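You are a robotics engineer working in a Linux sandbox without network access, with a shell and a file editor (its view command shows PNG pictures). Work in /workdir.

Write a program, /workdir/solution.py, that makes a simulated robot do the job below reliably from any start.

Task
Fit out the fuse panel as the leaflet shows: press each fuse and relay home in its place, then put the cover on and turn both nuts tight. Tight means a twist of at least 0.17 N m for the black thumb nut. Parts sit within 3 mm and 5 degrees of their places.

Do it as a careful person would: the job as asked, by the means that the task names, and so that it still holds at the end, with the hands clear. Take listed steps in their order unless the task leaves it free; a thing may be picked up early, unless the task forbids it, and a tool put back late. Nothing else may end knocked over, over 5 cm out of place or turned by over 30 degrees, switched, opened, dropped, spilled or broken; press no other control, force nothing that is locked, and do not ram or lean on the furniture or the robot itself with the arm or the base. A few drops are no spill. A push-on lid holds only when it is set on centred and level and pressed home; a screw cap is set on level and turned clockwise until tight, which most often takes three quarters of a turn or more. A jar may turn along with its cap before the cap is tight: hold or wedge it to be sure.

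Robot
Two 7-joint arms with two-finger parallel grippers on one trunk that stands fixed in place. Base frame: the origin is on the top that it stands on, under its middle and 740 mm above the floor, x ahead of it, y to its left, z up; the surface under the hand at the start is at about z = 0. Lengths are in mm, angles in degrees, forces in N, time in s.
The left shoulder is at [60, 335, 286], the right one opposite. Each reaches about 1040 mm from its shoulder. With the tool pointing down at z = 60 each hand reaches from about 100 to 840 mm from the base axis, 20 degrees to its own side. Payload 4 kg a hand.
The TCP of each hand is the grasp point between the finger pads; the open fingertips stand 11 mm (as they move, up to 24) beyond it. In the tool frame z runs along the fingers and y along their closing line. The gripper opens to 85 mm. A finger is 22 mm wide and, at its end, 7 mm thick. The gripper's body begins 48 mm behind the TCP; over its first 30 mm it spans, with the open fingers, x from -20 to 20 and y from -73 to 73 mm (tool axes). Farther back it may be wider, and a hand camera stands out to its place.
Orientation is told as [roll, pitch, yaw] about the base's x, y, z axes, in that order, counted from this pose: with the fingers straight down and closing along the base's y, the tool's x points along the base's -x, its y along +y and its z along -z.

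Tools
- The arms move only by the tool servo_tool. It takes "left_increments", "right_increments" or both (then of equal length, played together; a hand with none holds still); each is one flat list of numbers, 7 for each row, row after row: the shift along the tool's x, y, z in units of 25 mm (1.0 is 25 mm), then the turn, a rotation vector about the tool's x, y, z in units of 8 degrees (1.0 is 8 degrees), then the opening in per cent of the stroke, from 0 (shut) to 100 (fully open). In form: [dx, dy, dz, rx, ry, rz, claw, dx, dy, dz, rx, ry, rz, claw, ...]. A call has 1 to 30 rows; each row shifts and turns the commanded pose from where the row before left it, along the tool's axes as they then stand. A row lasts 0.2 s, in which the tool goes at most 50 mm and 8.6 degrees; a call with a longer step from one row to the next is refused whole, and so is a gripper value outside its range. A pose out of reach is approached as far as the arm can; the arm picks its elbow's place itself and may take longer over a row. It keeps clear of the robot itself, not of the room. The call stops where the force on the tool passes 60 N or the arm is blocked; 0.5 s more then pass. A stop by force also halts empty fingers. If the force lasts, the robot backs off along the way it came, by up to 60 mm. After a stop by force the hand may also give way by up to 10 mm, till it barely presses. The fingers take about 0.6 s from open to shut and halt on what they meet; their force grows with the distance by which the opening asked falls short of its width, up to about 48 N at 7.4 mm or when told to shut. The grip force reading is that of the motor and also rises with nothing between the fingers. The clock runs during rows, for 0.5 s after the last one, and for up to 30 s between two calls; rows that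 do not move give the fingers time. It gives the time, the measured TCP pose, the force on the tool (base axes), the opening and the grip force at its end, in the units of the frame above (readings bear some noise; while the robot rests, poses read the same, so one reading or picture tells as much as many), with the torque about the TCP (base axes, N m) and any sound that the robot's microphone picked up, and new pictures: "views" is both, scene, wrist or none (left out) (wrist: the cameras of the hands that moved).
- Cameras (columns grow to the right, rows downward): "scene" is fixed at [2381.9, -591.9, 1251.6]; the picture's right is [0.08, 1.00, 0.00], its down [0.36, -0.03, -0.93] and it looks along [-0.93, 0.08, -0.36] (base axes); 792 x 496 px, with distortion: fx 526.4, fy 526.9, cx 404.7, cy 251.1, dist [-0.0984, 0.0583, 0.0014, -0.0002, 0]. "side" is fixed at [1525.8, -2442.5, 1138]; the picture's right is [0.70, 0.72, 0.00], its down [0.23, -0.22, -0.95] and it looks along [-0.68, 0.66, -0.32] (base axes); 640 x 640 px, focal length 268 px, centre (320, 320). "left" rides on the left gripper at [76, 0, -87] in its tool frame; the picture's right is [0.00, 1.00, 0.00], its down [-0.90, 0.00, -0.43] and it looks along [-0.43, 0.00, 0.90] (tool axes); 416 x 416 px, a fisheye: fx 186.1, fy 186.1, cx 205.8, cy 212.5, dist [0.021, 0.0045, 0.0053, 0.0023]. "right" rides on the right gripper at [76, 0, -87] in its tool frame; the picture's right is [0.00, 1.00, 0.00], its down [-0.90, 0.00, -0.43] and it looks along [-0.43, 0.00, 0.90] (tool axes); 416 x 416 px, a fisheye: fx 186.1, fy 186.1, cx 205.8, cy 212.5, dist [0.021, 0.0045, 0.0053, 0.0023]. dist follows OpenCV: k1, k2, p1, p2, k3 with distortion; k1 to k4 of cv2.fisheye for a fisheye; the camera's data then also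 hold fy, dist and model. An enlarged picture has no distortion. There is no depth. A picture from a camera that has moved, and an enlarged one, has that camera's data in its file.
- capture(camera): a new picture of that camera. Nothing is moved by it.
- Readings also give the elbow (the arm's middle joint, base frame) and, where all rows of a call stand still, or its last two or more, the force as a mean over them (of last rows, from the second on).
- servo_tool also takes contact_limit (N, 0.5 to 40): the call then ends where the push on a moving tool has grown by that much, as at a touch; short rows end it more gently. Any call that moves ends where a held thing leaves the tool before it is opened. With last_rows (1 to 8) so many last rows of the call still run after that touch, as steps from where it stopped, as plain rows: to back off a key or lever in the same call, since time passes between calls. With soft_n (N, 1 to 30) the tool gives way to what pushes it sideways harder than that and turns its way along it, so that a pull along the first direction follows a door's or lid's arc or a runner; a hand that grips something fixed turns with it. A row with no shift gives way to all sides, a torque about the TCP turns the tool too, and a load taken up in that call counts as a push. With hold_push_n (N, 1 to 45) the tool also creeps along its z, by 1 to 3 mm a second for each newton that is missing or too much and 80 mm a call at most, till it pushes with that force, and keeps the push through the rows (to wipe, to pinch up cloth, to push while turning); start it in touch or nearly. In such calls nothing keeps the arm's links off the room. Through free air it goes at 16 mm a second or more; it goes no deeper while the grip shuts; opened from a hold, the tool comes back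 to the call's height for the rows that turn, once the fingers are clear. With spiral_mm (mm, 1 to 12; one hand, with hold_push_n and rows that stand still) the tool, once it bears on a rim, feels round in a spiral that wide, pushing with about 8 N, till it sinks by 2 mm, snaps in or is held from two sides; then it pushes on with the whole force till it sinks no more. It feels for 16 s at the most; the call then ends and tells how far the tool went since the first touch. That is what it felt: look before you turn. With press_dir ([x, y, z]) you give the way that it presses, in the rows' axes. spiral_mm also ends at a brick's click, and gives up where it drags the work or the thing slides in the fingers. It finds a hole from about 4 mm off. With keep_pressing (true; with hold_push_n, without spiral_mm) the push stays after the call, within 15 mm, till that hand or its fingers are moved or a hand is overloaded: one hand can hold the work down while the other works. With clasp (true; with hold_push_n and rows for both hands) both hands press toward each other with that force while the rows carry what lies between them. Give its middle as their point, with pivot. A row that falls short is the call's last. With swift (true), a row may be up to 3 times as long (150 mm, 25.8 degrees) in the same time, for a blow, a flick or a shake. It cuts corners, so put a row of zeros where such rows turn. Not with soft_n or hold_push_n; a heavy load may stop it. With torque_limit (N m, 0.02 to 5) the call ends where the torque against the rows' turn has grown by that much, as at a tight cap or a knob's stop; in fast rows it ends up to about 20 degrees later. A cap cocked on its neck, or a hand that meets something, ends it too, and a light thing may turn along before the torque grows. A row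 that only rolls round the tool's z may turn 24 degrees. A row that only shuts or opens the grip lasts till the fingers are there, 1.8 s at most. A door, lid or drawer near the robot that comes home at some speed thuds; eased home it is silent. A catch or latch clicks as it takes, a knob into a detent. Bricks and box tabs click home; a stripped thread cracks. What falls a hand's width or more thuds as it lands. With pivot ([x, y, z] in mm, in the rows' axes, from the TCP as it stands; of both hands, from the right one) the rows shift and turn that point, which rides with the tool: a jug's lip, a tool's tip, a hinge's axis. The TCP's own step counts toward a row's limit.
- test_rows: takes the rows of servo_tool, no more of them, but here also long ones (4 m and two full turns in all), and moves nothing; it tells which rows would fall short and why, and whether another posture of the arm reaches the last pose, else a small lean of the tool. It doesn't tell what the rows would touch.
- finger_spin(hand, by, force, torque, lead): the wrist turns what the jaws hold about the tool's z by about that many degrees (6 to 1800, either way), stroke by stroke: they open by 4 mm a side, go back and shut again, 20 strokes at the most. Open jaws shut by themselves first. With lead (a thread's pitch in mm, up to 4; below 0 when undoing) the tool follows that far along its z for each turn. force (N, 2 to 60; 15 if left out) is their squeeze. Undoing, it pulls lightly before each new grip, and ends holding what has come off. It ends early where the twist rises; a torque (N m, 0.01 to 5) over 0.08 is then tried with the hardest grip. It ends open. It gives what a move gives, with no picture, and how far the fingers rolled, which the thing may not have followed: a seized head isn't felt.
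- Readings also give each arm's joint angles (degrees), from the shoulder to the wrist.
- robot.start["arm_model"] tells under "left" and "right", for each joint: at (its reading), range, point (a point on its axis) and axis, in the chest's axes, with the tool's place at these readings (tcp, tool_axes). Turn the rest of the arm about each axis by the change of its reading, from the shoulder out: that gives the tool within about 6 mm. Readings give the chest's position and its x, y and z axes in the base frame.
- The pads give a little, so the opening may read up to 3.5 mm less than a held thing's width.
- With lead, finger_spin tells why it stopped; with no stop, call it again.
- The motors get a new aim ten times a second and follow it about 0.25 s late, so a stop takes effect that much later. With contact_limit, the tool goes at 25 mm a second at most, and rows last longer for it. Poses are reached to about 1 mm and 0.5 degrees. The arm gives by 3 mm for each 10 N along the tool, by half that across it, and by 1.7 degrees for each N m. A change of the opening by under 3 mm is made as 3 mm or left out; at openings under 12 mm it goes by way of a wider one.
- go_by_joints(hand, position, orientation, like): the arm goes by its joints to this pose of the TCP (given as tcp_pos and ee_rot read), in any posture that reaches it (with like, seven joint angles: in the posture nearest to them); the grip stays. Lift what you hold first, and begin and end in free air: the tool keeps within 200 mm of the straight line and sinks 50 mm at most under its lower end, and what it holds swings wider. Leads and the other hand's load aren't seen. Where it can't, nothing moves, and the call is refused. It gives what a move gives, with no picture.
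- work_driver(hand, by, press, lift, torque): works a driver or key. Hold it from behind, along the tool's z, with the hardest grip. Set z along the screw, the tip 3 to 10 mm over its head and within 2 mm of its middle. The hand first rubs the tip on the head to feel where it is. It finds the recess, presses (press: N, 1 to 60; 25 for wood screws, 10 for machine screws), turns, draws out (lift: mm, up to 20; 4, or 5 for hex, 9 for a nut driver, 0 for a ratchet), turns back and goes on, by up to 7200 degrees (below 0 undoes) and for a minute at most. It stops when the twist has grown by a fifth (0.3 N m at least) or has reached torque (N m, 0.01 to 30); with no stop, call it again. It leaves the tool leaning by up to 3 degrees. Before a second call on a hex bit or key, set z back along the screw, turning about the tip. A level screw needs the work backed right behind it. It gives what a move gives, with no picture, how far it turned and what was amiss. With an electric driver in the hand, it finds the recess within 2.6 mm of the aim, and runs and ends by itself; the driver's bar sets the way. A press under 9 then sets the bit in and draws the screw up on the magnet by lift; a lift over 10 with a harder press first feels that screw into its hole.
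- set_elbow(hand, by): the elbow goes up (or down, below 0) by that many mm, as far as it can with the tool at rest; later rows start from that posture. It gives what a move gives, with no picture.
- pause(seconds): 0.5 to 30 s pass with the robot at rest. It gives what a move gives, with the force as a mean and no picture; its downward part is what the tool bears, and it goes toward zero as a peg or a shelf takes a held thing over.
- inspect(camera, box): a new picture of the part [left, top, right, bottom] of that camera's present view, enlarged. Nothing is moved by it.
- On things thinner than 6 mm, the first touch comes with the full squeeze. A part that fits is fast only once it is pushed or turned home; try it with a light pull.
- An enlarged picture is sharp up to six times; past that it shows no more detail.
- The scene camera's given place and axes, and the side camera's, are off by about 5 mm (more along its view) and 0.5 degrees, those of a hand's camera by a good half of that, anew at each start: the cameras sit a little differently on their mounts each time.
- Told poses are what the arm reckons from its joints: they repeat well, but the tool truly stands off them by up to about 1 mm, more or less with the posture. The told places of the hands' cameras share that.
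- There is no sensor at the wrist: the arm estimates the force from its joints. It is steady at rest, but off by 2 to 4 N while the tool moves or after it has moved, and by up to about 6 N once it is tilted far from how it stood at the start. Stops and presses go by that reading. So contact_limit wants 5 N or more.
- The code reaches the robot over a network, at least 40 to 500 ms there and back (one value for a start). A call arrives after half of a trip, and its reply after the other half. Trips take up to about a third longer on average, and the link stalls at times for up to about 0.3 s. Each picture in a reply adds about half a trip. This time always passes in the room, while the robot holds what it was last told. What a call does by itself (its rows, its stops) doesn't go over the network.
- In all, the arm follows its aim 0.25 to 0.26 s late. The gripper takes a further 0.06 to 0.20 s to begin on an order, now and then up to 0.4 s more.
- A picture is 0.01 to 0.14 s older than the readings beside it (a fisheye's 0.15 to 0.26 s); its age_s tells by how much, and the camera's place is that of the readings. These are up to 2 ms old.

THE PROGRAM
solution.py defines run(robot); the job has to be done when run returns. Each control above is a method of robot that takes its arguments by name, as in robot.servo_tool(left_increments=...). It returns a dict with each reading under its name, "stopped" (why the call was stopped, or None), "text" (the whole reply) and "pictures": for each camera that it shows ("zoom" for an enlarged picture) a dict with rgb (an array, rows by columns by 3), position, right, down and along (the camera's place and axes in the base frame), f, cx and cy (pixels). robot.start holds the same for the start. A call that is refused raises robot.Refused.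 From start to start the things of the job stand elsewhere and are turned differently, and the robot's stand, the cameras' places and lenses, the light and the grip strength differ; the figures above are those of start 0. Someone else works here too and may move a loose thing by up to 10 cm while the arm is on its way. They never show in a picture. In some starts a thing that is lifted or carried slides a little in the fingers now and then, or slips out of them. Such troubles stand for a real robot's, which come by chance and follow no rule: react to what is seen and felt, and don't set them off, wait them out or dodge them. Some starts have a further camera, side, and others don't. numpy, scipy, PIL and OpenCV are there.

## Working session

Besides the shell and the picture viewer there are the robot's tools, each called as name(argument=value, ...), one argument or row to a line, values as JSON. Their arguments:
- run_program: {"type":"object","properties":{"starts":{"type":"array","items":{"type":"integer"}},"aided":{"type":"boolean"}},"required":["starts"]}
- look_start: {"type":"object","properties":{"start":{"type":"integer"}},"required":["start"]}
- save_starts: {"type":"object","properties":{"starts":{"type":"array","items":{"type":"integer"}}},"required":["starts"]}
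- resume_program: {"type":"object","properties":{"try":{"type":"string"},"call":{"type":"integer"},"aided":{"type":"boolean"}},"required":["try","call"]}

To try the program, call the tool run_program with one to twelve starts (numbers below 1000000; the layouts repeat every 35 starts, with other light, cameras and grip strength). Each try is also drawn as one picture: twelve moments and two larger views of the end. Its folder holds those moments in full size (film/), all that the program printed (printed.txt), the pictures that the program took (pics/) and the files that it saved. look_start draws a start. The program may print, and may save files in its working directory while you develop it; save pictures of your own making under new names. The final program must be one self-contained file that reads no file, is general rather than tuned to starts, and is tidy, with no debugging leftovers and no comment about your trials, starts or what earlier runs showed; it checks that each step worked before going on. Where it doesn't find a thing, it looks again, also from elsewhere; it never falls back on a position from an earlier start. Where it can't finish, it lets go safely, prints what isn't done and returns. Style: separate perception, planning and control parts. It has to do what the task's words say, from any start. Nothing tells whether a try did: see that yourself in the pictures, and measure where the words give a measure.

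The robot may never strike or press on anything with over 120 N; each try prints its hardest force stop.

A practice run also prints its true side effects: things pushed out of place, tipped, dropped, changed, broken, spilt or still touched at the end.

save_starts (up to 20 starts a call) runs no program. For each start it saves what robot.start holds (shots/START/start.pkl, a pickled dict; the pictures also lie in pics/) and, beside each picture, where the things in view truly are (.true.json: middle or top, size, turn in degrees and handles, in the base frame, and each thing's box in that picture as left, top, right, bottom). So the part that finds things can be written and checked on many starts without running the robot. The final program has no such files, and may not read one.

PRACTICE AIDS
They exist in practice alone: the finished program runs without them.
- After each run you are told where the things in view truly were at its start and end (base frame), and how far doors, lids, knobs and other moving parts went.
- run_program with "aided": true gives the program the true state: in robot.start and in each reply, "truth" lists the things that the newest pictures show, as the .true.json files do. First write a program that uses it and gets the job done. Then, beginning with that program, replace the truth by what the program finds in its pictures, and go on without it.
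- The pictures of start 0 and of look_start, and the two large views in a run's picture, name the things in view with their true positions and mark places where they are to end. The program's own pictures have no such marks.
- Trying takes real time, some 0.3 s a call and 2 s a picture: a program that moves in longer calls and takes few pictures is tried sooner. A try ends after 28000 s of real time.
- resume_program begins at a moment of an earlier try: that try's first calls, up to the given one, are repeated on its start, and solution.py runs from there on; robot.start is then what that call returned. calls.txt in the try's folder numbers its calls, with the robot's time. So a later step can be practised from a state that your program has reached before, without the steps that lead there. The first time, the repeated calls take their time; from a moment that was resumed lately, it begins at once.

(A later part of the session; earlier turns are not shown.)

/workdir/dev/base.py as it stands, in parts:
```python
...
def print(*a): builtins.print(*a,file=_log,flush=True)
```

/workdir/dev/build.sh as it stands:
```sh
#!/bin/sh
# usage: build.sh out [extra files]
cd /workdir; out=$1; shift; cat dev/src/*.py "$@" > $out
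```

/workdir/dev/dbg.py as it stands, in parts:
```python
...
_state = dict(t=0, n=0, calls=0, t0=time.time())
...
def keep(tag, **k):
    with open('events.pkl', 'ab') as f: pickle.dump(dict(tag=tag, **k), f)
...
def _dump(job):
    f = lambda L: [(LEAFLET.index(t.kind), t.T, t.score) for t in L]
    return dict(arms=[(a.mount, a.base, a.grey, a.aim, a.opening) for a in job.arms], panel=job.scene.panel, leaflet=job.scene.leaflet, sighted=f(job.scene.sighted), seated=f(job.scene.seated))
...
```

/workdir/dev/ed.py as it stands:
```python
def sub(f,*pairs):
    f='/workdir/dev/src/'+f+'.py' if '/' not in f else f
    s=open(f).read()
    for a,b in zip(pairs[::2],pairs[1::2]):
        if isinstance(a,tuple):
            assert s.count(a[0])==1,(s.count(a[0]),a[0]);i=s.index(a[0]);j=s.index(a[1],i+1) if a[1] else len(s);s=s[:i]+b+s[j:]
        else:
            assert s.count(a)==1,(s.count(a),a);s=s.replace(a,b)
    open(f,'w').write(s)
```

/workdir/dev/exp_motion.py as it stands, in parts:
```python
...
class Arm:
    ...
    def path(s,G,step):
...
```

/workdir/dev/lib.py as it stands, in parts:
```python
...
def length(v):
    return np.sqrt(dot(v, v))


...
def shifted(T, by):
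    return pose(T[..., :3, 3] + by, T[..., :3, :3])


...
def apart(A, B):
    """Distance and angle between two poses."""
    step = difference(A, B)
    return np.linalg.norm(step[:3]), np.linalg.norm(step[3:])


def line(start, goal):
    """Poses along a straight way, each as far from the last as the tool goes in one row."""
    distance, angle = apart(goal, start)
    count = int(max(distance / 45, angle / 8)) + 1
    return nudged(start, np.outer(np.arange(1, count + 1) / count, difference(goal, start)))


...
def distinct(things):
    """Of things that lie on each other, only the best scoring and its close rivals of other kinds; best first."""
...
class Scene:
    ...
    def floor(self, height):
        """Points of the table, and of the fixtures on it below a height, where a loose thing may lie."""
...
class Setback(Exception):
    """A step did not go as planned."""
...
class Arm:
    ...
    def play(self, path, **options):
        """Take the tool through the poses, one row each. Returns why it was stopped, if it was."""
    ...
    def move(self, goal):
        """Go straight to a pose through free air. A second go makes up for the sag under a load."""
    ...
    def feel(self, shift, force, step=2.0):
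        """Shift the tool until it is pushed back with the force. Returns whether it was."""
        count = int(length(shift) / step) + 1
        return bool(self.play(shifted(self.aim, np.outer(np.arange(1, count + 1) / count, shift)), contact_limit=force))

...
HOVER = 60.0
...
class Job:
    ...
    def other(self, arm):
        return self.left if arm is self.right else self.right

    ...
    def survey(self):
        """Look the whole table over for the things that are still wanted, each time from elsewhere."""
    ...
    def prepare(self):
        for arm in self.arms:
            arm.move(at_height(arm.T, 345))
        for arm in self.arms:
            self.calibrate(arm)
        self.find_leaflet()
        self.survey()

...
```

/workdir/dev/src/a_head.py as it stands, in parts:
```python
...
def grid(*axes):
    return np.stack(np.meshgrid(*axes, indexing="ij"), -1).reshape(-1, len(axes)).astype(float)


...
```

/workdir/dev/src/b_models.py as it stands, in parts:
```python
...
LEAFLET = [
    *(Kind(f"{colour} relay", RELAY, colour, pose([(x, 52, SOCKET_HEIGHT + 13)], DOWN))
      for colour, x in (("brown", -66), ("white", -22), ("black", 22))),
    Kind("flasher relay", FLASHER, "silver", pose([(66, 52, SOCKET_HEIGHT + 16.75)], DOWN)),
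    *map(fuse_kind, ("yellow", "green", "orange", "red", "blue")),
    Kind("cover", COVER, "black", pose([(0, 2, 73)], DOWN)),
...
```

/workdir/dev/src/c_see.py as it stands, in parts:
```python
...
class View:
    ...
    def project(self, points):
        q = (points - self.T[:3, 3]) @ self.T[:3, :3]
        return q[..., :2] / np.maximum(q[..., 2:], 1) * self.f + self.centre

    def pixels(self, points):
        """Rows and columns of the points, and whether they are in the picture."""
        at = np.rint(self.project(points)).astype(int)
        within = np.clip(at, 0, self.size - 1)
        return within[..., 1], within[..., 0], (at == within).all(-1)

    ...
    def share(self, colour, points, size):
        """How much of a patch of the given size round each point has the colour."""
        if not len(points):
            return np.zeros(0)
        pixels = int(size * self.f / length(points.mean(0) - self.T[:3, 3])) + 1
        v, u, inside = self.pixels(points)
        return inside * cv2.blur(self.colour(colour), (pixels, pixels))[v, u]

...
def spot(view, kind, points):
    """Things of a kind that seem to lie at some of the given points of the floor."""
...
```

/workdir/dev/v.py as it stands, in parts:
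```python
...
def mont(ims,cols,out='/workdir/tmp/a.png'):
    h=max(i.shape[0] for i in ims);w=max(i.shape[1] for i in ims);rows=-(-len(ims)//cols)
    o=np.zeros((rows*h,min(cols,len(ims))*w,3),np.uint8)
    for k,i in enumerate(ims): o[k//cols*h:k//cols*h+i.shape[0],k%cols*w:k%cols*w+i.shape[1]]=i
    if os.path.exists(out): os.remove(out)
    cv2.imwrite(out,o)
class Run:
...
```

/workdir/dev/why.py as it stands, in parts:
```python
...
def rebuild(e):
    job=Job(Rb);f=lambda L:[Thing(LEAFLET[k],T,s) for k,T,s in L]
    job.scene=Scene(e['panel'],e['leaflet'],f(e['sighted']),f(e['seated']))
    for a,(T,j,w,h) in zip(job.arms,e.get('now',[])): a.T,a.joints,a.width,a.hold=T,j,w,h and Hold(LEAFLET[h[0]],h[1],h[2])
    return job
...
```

```bash
cd /workdir; grep -v feel runs/038_start43/log.txt | cut -c1-260
```

```text
[14s c6] at 712.2066393385842 (np.float64(0.6782329983125464), np.float64(0.1317625853311624)) [ 25.4  76.1  -3.6  31.3  30.7  32.4 142.1] [0.3 0.2 2.7]
[17s c8]   up 713.1933189707198 [ 0.3  -0.5  -0.9   0.07 -0.    0.1 ] [ 25.1  73.9  -4.8  30.9  30.3  34.8 143.7] [ 0.5  1.1 -2.9] 16.0
[17s c8] every row is in reach
[18s c9]   up [ 2.1   0.6   9.    0.3  -0.68  0.24] [ 24.9  71.6  -6.   29.4  29.9  37.8 145.7] [2.6 0.  1.1] 16.0
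[20s c10]   up [ -2.    -0.8  -10.6   -0.51   0.63  -0.39] [ 25.2  72.9  -5.6  28.9  29.9  38.7 145.2] [ 0.1  0.  -1.8] 16.0
[21s c11]   up [ 0.7   1.    1.7  -0.02  0.19  0.13] [ 24.9  72.5  -6.4  28.3  29.6  39.  146.3] [ 0.5 -0.3 -2. ] 16.0
[24s c12]   later [ 0.6   0.5   1.2  -0.09  0.18  0.16] [ 0.4 -0.4 -1.9]
[28s c14]    TEXT right ["stopped in row 10 (right hand): the force on the tool changed by as much as was asked; the commanded pose now lies on the row's line, as far along as the tool got"]
[46s c19] at 712.2066393385842 (np.float64(0.33166247903554574), np.float64(0.17918043502921896)) [ 26.5  76.    0.8  31.5  25.4  31.8 -36.3] [2.2 1.  2. ]
[49s c21]    TEXT right ['stopped in row 7 (right hand): the held thing left the tool; the commanded pose is now the measured one']
[49s c21]   up 713.5664811569766 [0. 0. 0. 0. 0. 0.] [ 26.2  74.   -0.3  30.6  24.7  34.5 -34.3] [ 0.6  1.  -0.8] 0.0
[49s c21] every row is in reach
[50s c22]   up [-1.    0.6   0.    0.06  0.11  0.07] [ 26.   72.   -1.2  29.6  24.   37.5 -32.5] [ 1.   0.5 -0.2] 0.0
[50s c23]   up [ 1.    0.1  -0.1   0.07  0.01  0.07] [ 25.9  72.4  -1.3  28.9  23.9  37.7 -32.3] [-0.1 -0.2  0.8] 0.0
[51s c24]   up [-0.1  -0.5   0.7   0.08 -0.09  0.07] [ 25.9  72.   -1.2  29.6  24.   37.4 -32.5] [-0.1  0.4 -0.8] 0.0
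[54s c25]   later [ 0.1  -0.5   0.    0.07  0.01  0.07] [ 0.   0.5 -0.7]
[56s c27]    TEXT right ["stopped in row 5 (right hand): the force on the tool changed by as much as was asked; the commanded pose now lies on the row's line, as far along as the tool got"]
```

```bash
cd /workdir; cat > tmp/e.py <<'E'
import sys;sys.path.insert(0,'/workdir/dev')
from ed import sub
sub('e_arm',
("    def move(self, goal):","    def swing_to"),'''    def move(self, goal):
        """Go straight to a pose through free air. A loaded arm may swing or sag, so it gets time, then another go."""
        for attempt in range(3):
            self.play(line(self.T if attempt == 2 else self.aim, goal))
            distance, angle = apart(self.T, goal)
            if distance < 6 and angle < 3:
                return
            if self.stopped or length(self.force) > 20:
                break
        self.aim = self.T
        raise Setback(f"the {self.side} arm fell short by {distance:.0f} mm and {angle:.0f} degrees")

''',
"""            self.play(line(self.T if attempt == 2 else self.aim, goal))
""","""            if attempt == 2:
                self.aim = self.T
            self.play(line(self.aim, goal))
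""")
sub('f_job',
"""        elif not arm.dazzled:
""","""        elif not arm.dazzled and apart(thing.T, self.doubted)[0] > 4:
            self.doubted = thing.T
""",
"""        self.upsets = 0  #""","""        self.doubted = np.eye(4)  # where a thing last seemed to be gone; if it is found there again, it is not
        self.upsets = 0  #""",
"""        arm.move(shifted(arm.aim, HOVER / 2 * Z))
        return arm
""","""        arm.feel(HOVER / 2 * Z, 25, 5)
        return arm
""")
E
python tmp/e.py; dev/build.sh dev/lib.py
cat > tmp/x.py <<'E'
def _run(robot):
    job = Job(robot); job.prepare(); keep('state', calls=_state['calls'], **_dump(job))
    job.survey()
E
dev/build.sh solution.py dev/dbg.py tmp/x.py
```

```text
(no output)
```

run_program(
  starts=[62,1,10],
)

```text
start 62: the program ran to its end; ended at 295 s after 162 calls; force stops 0; side effects: none; picture: runs/039_start62/film.png
truly, at the start (base frame, mm): panel cover middle [918.0, 9.0, 34.0], turned -103.0 degrees; yellow blade fuse middle [451.0, -157.0, 4.0], turned 40.0 degrees; yellow blade fuse middle [468.0, -106.0, 8.0], turned -116.0 degrees; yellow blade fuse middle [159.0, -2.0, 4.0], turned 123.0 degrees; yellow blade fuse middle [461.0, -30.0, 21.0], turned -52.0 degrees; green blade fuse middle [564.0, -205.0, 4.0], turned 5.0 degrees; green blade fuse middle [686.0, 19.0, 8.0], turned 61.0 degrees; green blade fuse middle [322.0, -247.0, 4.0], turned 154.0 degrees; orange blade fuse middle [564.0, -259.0, 4.0], turned 14.0 degrees; orange blade fuse middle [353.0, 112.0, 4.0], turned 57.0 degrees; red blade fuse middle [237.0, -131.0, 4.0], turned -51.0 degrees; blue blade fuse middle [456.0, 94.0, 4.0], turned 27.0 degrees; blue blade fuse middle [380.0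, -204.0, 4.0], turned -117.0 degrees; brown relay middle [588.0, 94.0, 14.0], turned 102.0 degrees; white relay middle [259.0, 162.0, 14.0], turned -84.0 degrees; black relay middle [470.0, 23.0, 18.0], turned 133.0 degrees
truly, at the end (base frame, mm): panel cover middle [918.0, 9.0, 34.0], turned -103.0 degrees; yellow blade fuse middle [451.0, -157.0, 4.0], turned 40.0 degrees; yellow blade fuse middle [468.0, -106.0, 8.0], turned -116.0 degrees; yellow blade fuse middle [159.0, -2.0, 4.0], turned 123.0 degrees; yellow blade fuse middle [461.0, -30.0, 21.0], turned -52.0 degrees; green blade fuse middle [564.0, -205.0, 4.0], turned 5.0 degrees; green blade fuse middle [686.0, 19.0, 8.0], turned 61.0 degrees; green blade fuse middle [322.0, -247.0, 4.0], turned 154.0 degrees; orange blade fuse middle [564.0, -259.0, 4.0], turned 14.0 degrees; orange blade fuse middle [353.0, 112.0, 4.0], turned 57.0 degrees; red blade fuse middle [237.0, -131.0, 4.0], turned -51.0 degrees; blue blade fuse middle [456.0, 94.0, 4.0], turned 27.0 degrees; blue blade fuse middle [380.0, -204.0, 4.0], turned -117.0 degrees; brown relay middle [588.0, 94.0, 14.0], turned 102.0 degrees; white relay middle [259.0, 162.0, 14.0], turned -84.0 degrees; black relay middle [470.0, 23.0, 18.0], turned 133.0 degrees

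start 1: the program ran to its end; ended at 300 s after 163 calls; force stops 0; side effects: none; picture: runs/039_start1/film.png
truly, at the start (base frame, mm): panel cover middle [941.0, -44.0, 34.0], turned 155.0 degrees; yellow blade fuse middle [414.0, -238.0, 4.0], turned 130.0 degrees; yellow blade fuse middle [224.0, -293.0, 4.0], turned 120.0 degrees; yellow blade fuse middle [519.0, 82.0, 4.0], turned -91.0 degrees; yellow blade fuse middle [480.0, 10.0, 4.0], turned 114.0 degrees; green blade fuse middle [600.0, -184.0, 7.0], turned -90.0 degrees; green blade fuse middle [314.0, -296.0, 4.0], turned 117.0 degrees; green blade fuse middle [342.0, 100.0, 4.0], turned 75.0 degrees; orange blade fuse middle [257.0, 76.0, 4.0], turned -20.0 degrees; orange blade fuse middle [203.0, -55.0, 4.0], turned -9.0 degrees; red blade fuse middle [380.0, -335.0, 4.0], turned -119.0 degrees; blue blade fuse middle [100.0, -28.0, 4.0], turned 79.0 degrees; blue blade fuse middle [413.0, 4.0, 7.0], turned 90.0 degrees; brown relay middle [516.0, -237.0, 14.0], turned -26.0 degrees; white relay middle [150.0, -223.0, 14.0], turned -17.0 degrees; black relay middle [98.0, 57.0, 14.0], turned 9.0 degrees
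truly, at the end (base frame, mm): panel cover middle [941.0, -44.0, 34.0], turned 155.0 degrees; yellow blade fuse middle [414.0, -238.0, 4.0], turned 130.0 degrees; yellow blade fuse middle [224.0, -293.0, 4.0], turned 120.0 degrees; yellow blade fuse middle [519.0, 82.0, 4.0], turned -91.0 degrees; yellow blade fuse middle [480.0, 10.0, 4.0], turned 114.0 degrees; green blade fuse middle [600.0, -184.0, 7.0], turned -90.0 degrees; green blade fuse middle [314.0, -296.0, 4.0], turned 117.0 degrees; green blade fuse middle [342.0, 100.0, 4.0], turned 75.0 degrees; orange blade fuse middle [257.0, 76.0, 4.0], turned -20.0 degrees; orange blade fuse middle [203.0, -55.0, 4.0], turned -9.0 degrees; red blade fuse middle [380.0, -335.0, 4.0], turned -119.0 degrees; blue blade fuse middle [100.0, -28.0, 4.0], turned 79.0 degrees; blue blade fuse middle [413.0, 4.0, 7.0], turned 90.0 degrees; brown relay middle [516.0, -237.0, 14.0], turned -26.0 degrees; white relay middle [150.0, -223.0, 14.0], turned -17.0 degrees; black relay middle [98.0, 57.0, 14.0], turned 9.0 degrees

start 10: the program ran to its end; ended at 240 s after 163 calls; force stops 0; side effects: none; picture: runs/039_start10/film.png
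truly, at the start (base frame, mm): panel cover middle [860.0, -34.0, 34.0], turned 126.0 degrees; yellow blade fuse middle [438.0, 56.0, 4.0], turned -82.0 degrees; yellow blade fuse middle [262.0, -251.0, 4.0], turned 58.0 degrees; yellow blade fuse middle [508.0, -210.0, 4.0], turned -85.0 degrees; yellow blade fuse middle [510.0, 2.0, 7.0], turned 90.0 degrees; green blade fuse middle [340.0, 121.0, 4.0], turned 146.0 degrees; green blade fuse middle [443.0, -242.0, 4.0], turned 160.0 degrees; green blade fuse middle [423.0, -79.0, 20.0], turned 78.0 degrees; orange blade fuse middle [107.0, -120.0, 4.0], turned -29.0 degrees; orange blade fuse middle [555.0, 80.0, 4.0], turned 0.0 degrees; red blade fuse middle [333.0, -57.0, 4.0], turned -7.0 degrees; blue blade fuse middle [412.0, 116.0, 4.0], turned -63.0 degrees; blue blade fuse middle [385.0, -16.0, 7.0], turned 0.0 degrees; brown relay middle [104.0, -22.0, 14.0], turned 89.0 degrees; white relay middle [338.0, -318.0, 14.0], turned -100.0 degrees; black relay middle [416.0, -125.0, 18.0], turned 56.0 degrees
truly, at the end (base frame, mm): panel cover middle [860.0, -34.0, 34.0], turned 126.0 degrees; yellow blade fuse middle [438.0, 56.0, 4.0], turned -82.0 degrees; yellow blade fuse middle [262.0, -251.0, 4.0], turned 58.0 degrees; yellow blade fuse middle [508.0, -210.0, 4.0], turned -85.0 degrees; yellow blade fuse middle [510.0, 2.0, 7.0], turned 90.0 degrees; green blade fuse middle [340.0, 121.0, 4.0], turned 146.0 degrees; green blade fuse middle [443.0, -242.0, 4.0], turned 160.0 degrees; green blade fuse middle [423.0, -79.0, 20.0], turned 78.0 degrees; orange blade fuse middle [107.0, -120.0, 4.0], turned -29.0 degrees; orange blade fuse middle [555.0, 80.0, 4.0], turned 0.0 degrees; red blade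 fuse middle [333.0, -57.0, 4.0], turned -7.0 degrees; blue blade fuse middle [412.0, 116.0, 4.0], turned -63.0 degrees; blue blade fuse middle [385.0, -16.0, 7.0], turned 0.0 degrees; brown relay middle [104.0, -22.0, 14.0], turned 89.0 degrees; white relay middle [338.0, -318.0, 14.0], turned -100.0 degrees; black relay middle [416.0, -125.0, 18.0], turned 56.0 degrees
```

```bash
cd /workdir; cat > tmp/t24.py <<'E'
from why import *
F=LEAFLET[3];ims=[]
for d,at in (('039_start62',(174,-92)),('039_start1',(265,-203)),('039_start10',(197.5,113))):
    R=Run(d);S=[e for e in R.events if e['tag']=='state'];job=rebuild(S[0]);floor=job.scene.floor(10);p=np.array([*at,15.])
    print(d,[(t.T[:2,3].round(),round(t.score,2)) for t in job.scene.sighted if t.kind is F][:3])
    ids=[v['n'] for v in R.views if v['radius']==100 and np.abs(v['target']-p)[:2].max()<75]
    for i in ids[:4]:
        view=R.view(i);pts=floor[view.pixels(floor)[2]];near=pts[length(pts-p*(X+Y))<25]
        f=spot(view,F,near);g=[t for t in spot(view,F,pts) if length(t.T[:3,3]-p)<20]
        u,v=view.project(p).astype(int);im=cv2.imread(R.files[i]);r=int(40*view.f/length(p-view.T[:3,3]))
        cloud=p+grid(np.arange(-30,31,3),np.arange(-30,31,3),[0])
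        print(' ',i,R.views[i]['grey'].round(),'near',[round(t.score,2) for t in f],'all',[round(t.score,2) for t in g],'silver',view.share('silver',p[None],20).round(2),'brass',view.share('brass',cloud,10).max().round(2))
        ims.append(cv2.resize(cv2.copyMakeBorder(im,r,r,r,r,0)[v:v+2*r,u:u+2*r],(200,200)))
mont(ims,5)
E
dev/py tmp/t24.py
```

```text
039_start62 [(array([ 442., -110.]), np.float64(0.27)), (array([579., 129.]), np.float64(0.25)), (array([262., 128.]), np.float64(0.18))]
  40 [173. 158. 143.] near [np.float64(0.16)] all [] silver [1.] brass 0.05
  84 [173. 158. 143.] near [np.float64(0.16), np.float64(0.11)] all [np.float64(0.11)] silver [1.] brass 0.12
039_start1 [(array([ 287., -181.]), np.float64(0.3)), (array([ 208., -289.]), np.float64(0.29)), (array([223., -43.]), np.float64(0.21))]
  41 [143. 144. 133.] near [np.float64(0.39), np.float64(0.22)] all [np.float64(0.39)] silver [1.] brass 0.17
  85 [143. 144. 133.] near [np.float64(0.39), np.float64(0.25)] all [np.float64(0.39)] silver [1.] brass 0.8
039_start10 [(array([81., -4.]), np.float64(0.2)), (array([199.,  84.]), np.float64(0.18)), (array([ 241., -272.]), np.float64(0.17))]
  19 [158. 166. 153.] near [np.float64(0.35), np.float64(0.12)] all [np.float64(0.34)] silver [1.] brass 0.88
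  63 [158. 166. 153.] near [np.float64(0.66)] all [np.float64(0.66)] silver [1.] brass 0.98
```

View /workdir/tmp/a.png

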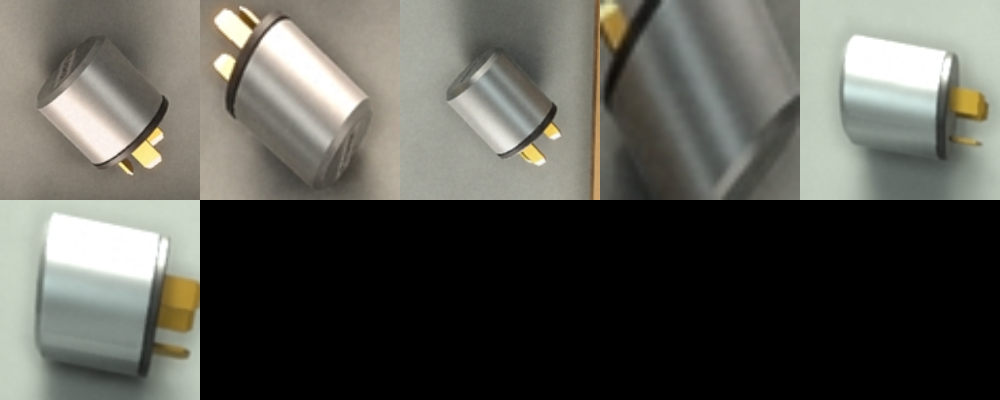

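```bash
cd /workdir; cat > tmp/e.py <<'E'
import sys;sys.path.insert(0,'/workdir/dev')
from ed import sub
sub('c_see',
"""        self.T, self.f = T, picture["f"]
""","""        self.glare = picture["rgb"][..., 0] > 245
        self.T, self.f = T, picture["f"]
""",
"""            self.colour_maps[name] = np.clip(1 - excess, 0, 1).prod(-1)
""","""            gleam = (name == "brass") & self.glare & (hsv[..., 0] > 38) & (hsv[..., 0] < 100) & (hsv[..., 1] > 0.15)
            self.colour_maps[name] = np.maximum(np.clip(1 - excess, 0, 1).prod(-1), gleam)
""")
E
python tmp/e.py; dev/build.sh dev/lib.py
cat > tmp/t25.py <<'E'
from why import *
from multiprocessing import Pool
def one(a):
    d,at=a
    R=Run(d);S=[e for e in R.events if e['tag']=='state'];job=rebuild(S[0]);floor=job.scene.floor(10);p=np.array([*at,15.]);s=d
    for ids in np.reshape([v['n'] for v in R.views if v['radius']==100],(2,-1)):
        found=[]
        for i in ids:
            view=R.view(i);pts=floor[view.pixels(floor)[2]]
            found+=[t for k in LEAFLET[:4]+LEAFLET[-1:] for t in spot(view,k,pts)]
        s+='\n  at: '+' '.join(f'{t.kind.name[:5]} {t.score:.2f}' for t in found if length(t.T[:3,3]-p)<20)
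        for k in LEAFLET[:4]: s+=f'\n     {k.name[:5]} '+' '.join(f'{t.T[:2,3].round()}{t.score:.2f}' for t in distinct([t for t in found if t.kind is k])[:4])
    return s
with Pool(2) as p: print('\n'.join(p.map(one,(('039_start62',(174,-92)),('039_start1',(265,-203)),('039_start10',(197.5,113))))))
E
dev/py tmp/t25.py
```

```text
039_start62
  at: white 0.13 black 0.36 flash 0.70 thumb 0.41 thumb 0.30 white 0.35 black 0.11 flash 0.54 thumb 0.31 thumb 0.29 thumb 0.18
     brown [590.  89.]0.68 [567.  96.]0.10
     white [258. 170.]0.56 [ 466. -149.]0.36 [179. -91.]0.35 [582. 127.]0.27
     black [467.  20.]0.65 [ 491. -111.]0.42 [441. -34.]0.38 [ 441. -108.]0.37
     flash [174. -91.]0.70 [ 461. -144.]0.40 [251. 166.]0.33 [ 442. -110.]0.33
  at: thumb 0.25 black 0.24 flash 0.36 thumb 0.40 flash 0.27 thumb 0.64 white 0.14 flash 0.11 thumb 0.54
     brown [591.  89.]0.57 [568.  85.]0.15
     white [258. 170.]0.58 [582. 126.]0.30 [262. 133.]0.24 [ 460. -142.]0.23
     black [ 487. -107.]0.43 [467.  21.]0.42 [ 437. -106.]0.40 [461. -91.]0.35
     flash [174. -91.]0.36 [261. 174.]0.35 [ 438. -106.]0.32 [ 456. -136.]0.31
039_start1
  at: white 0.21 flash 0.32 thumb 0.45 white 0.23 flash 0.44 thumb 0.49 thumb 0.23
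     brown [ 511. -235.]0.61 [251.  82.]0.20 [ 531. -245.]0.16
     white [ 145. -220.]0.67 [ 296. -182.]0.33 [130.  63.]0.27 [ 170. -234.]0.26
     black [90. 56.]0.59 [508.  81.]0.36 [454.   9.]0.30 [480.  11.]0.30
     flash [ 266. -204.]0.44 [ 140. -224.]0.41 [89. 56.]0.33 [455.   6.]0.32
  at: black 0.12 black 0.12 flash 0.49 thumb 0.36 thumb 0.16 black 0.10 flash 0.16 thumb 0.21 white 0.18 flash 0.45 thumb 0.38 black 0.13 flash 0.39 white 0.37 black 0.16 flash 0.51 thumb 0.26 white 0.29 black 0.15 flash 0.49 thumb 0.25 flash 0.13
     brown [ 512. -234.]0.54
     white [ 145. -222.]0.60 [ 266. -205.]0.37 [ 285. -178.]0.32 [ 423. -245.]0.26
     black [92. 58.]0.70 [ 411. -229.]0.30 [465.  -7.]0.27 [502.  84.]0.23
     flash [ 265. -203.]0.51 [ 141. -222.]0.37 [ 409. -230.]0.34 [ 293. -179.]0.29
039_start10
  at: black 0.16 thumb 0.30 black 0.23 flash 0.20 thumb 0.37 white 0.40 black 0.41 flash 0.34 thumb 0.48 white 0.31 black 0.15 flash 0.34 thumb 0.40
     brown [105. -27.]0.58
     white [ 338. -312.]0.67 [196. 111.]0.40 [525.   3.]0.37 [565.  82.]0.37
     black [ 416. -118.]0.53 [ 429. -149.]0.50 [194. 109.]0.41 [ 443. -132.]0.35
     flash [198. 114.]0.34 [ 439. -149.]0.29 [ 335. -307.]0.29 [ 416. -115.]0.27
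  at: black 0.19 flash 0.11 thumb 0.36 thumb 0.11 black 0.20 flash 0.23 thumb 0.31 thumb 0.22 white 0.22 black 0.24 flash 0.66 thumb 0.37 thumb 0.27
     brown [104. -28.]0.68 [105.  -6.]0.20
     white [ 340. -313.]0.76 [193.  86.]0.25 [524.   5.]0.23 [197. 110.]0.22
     black [ 416. -120.]0.73 [ 438. -146.]0.48 [ 415. -152.]0.39 [ 440. -124.]0.26
     flash [198. 113.]0.66 [ 337. -326.]0.29 [ 416. -116.]0.28 [ 332. -305.]0.23
```

```bash
cd /workdir; cat > tmp/e.py <<'E'
import sys;sys.path.insert(0,'/workdir/dev')
from ed import sub
sub('c_see',
('def distinct(things)','def locate'),'''def distinct(things):
    """Of sightings of one kind that lie on each other, only the best scoring; best first."""
    kept = []
    for thing in sorted(things, key=lambda thing: -thing.score):
        if all(other.kind is not thing.kind or length((thing.T - other.T)[:2, 3]) > 20 for other in kept):
            kept.append(thing)
    return kept


''')
sub('f_job',"apart(old.T, seen.T)[0] < 15","apart(old.T, seen.T)[0] < 19")
E
python tmp/e.py; dev/build.sh dev/lib.py; dev/build.sh solution.py dev/dbg.py; python -c "import solution"; rm -f log.txt; df -h /workdir | tail -1
```

```text
/dev/vda        252G  2.4G   79G   3% /
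```

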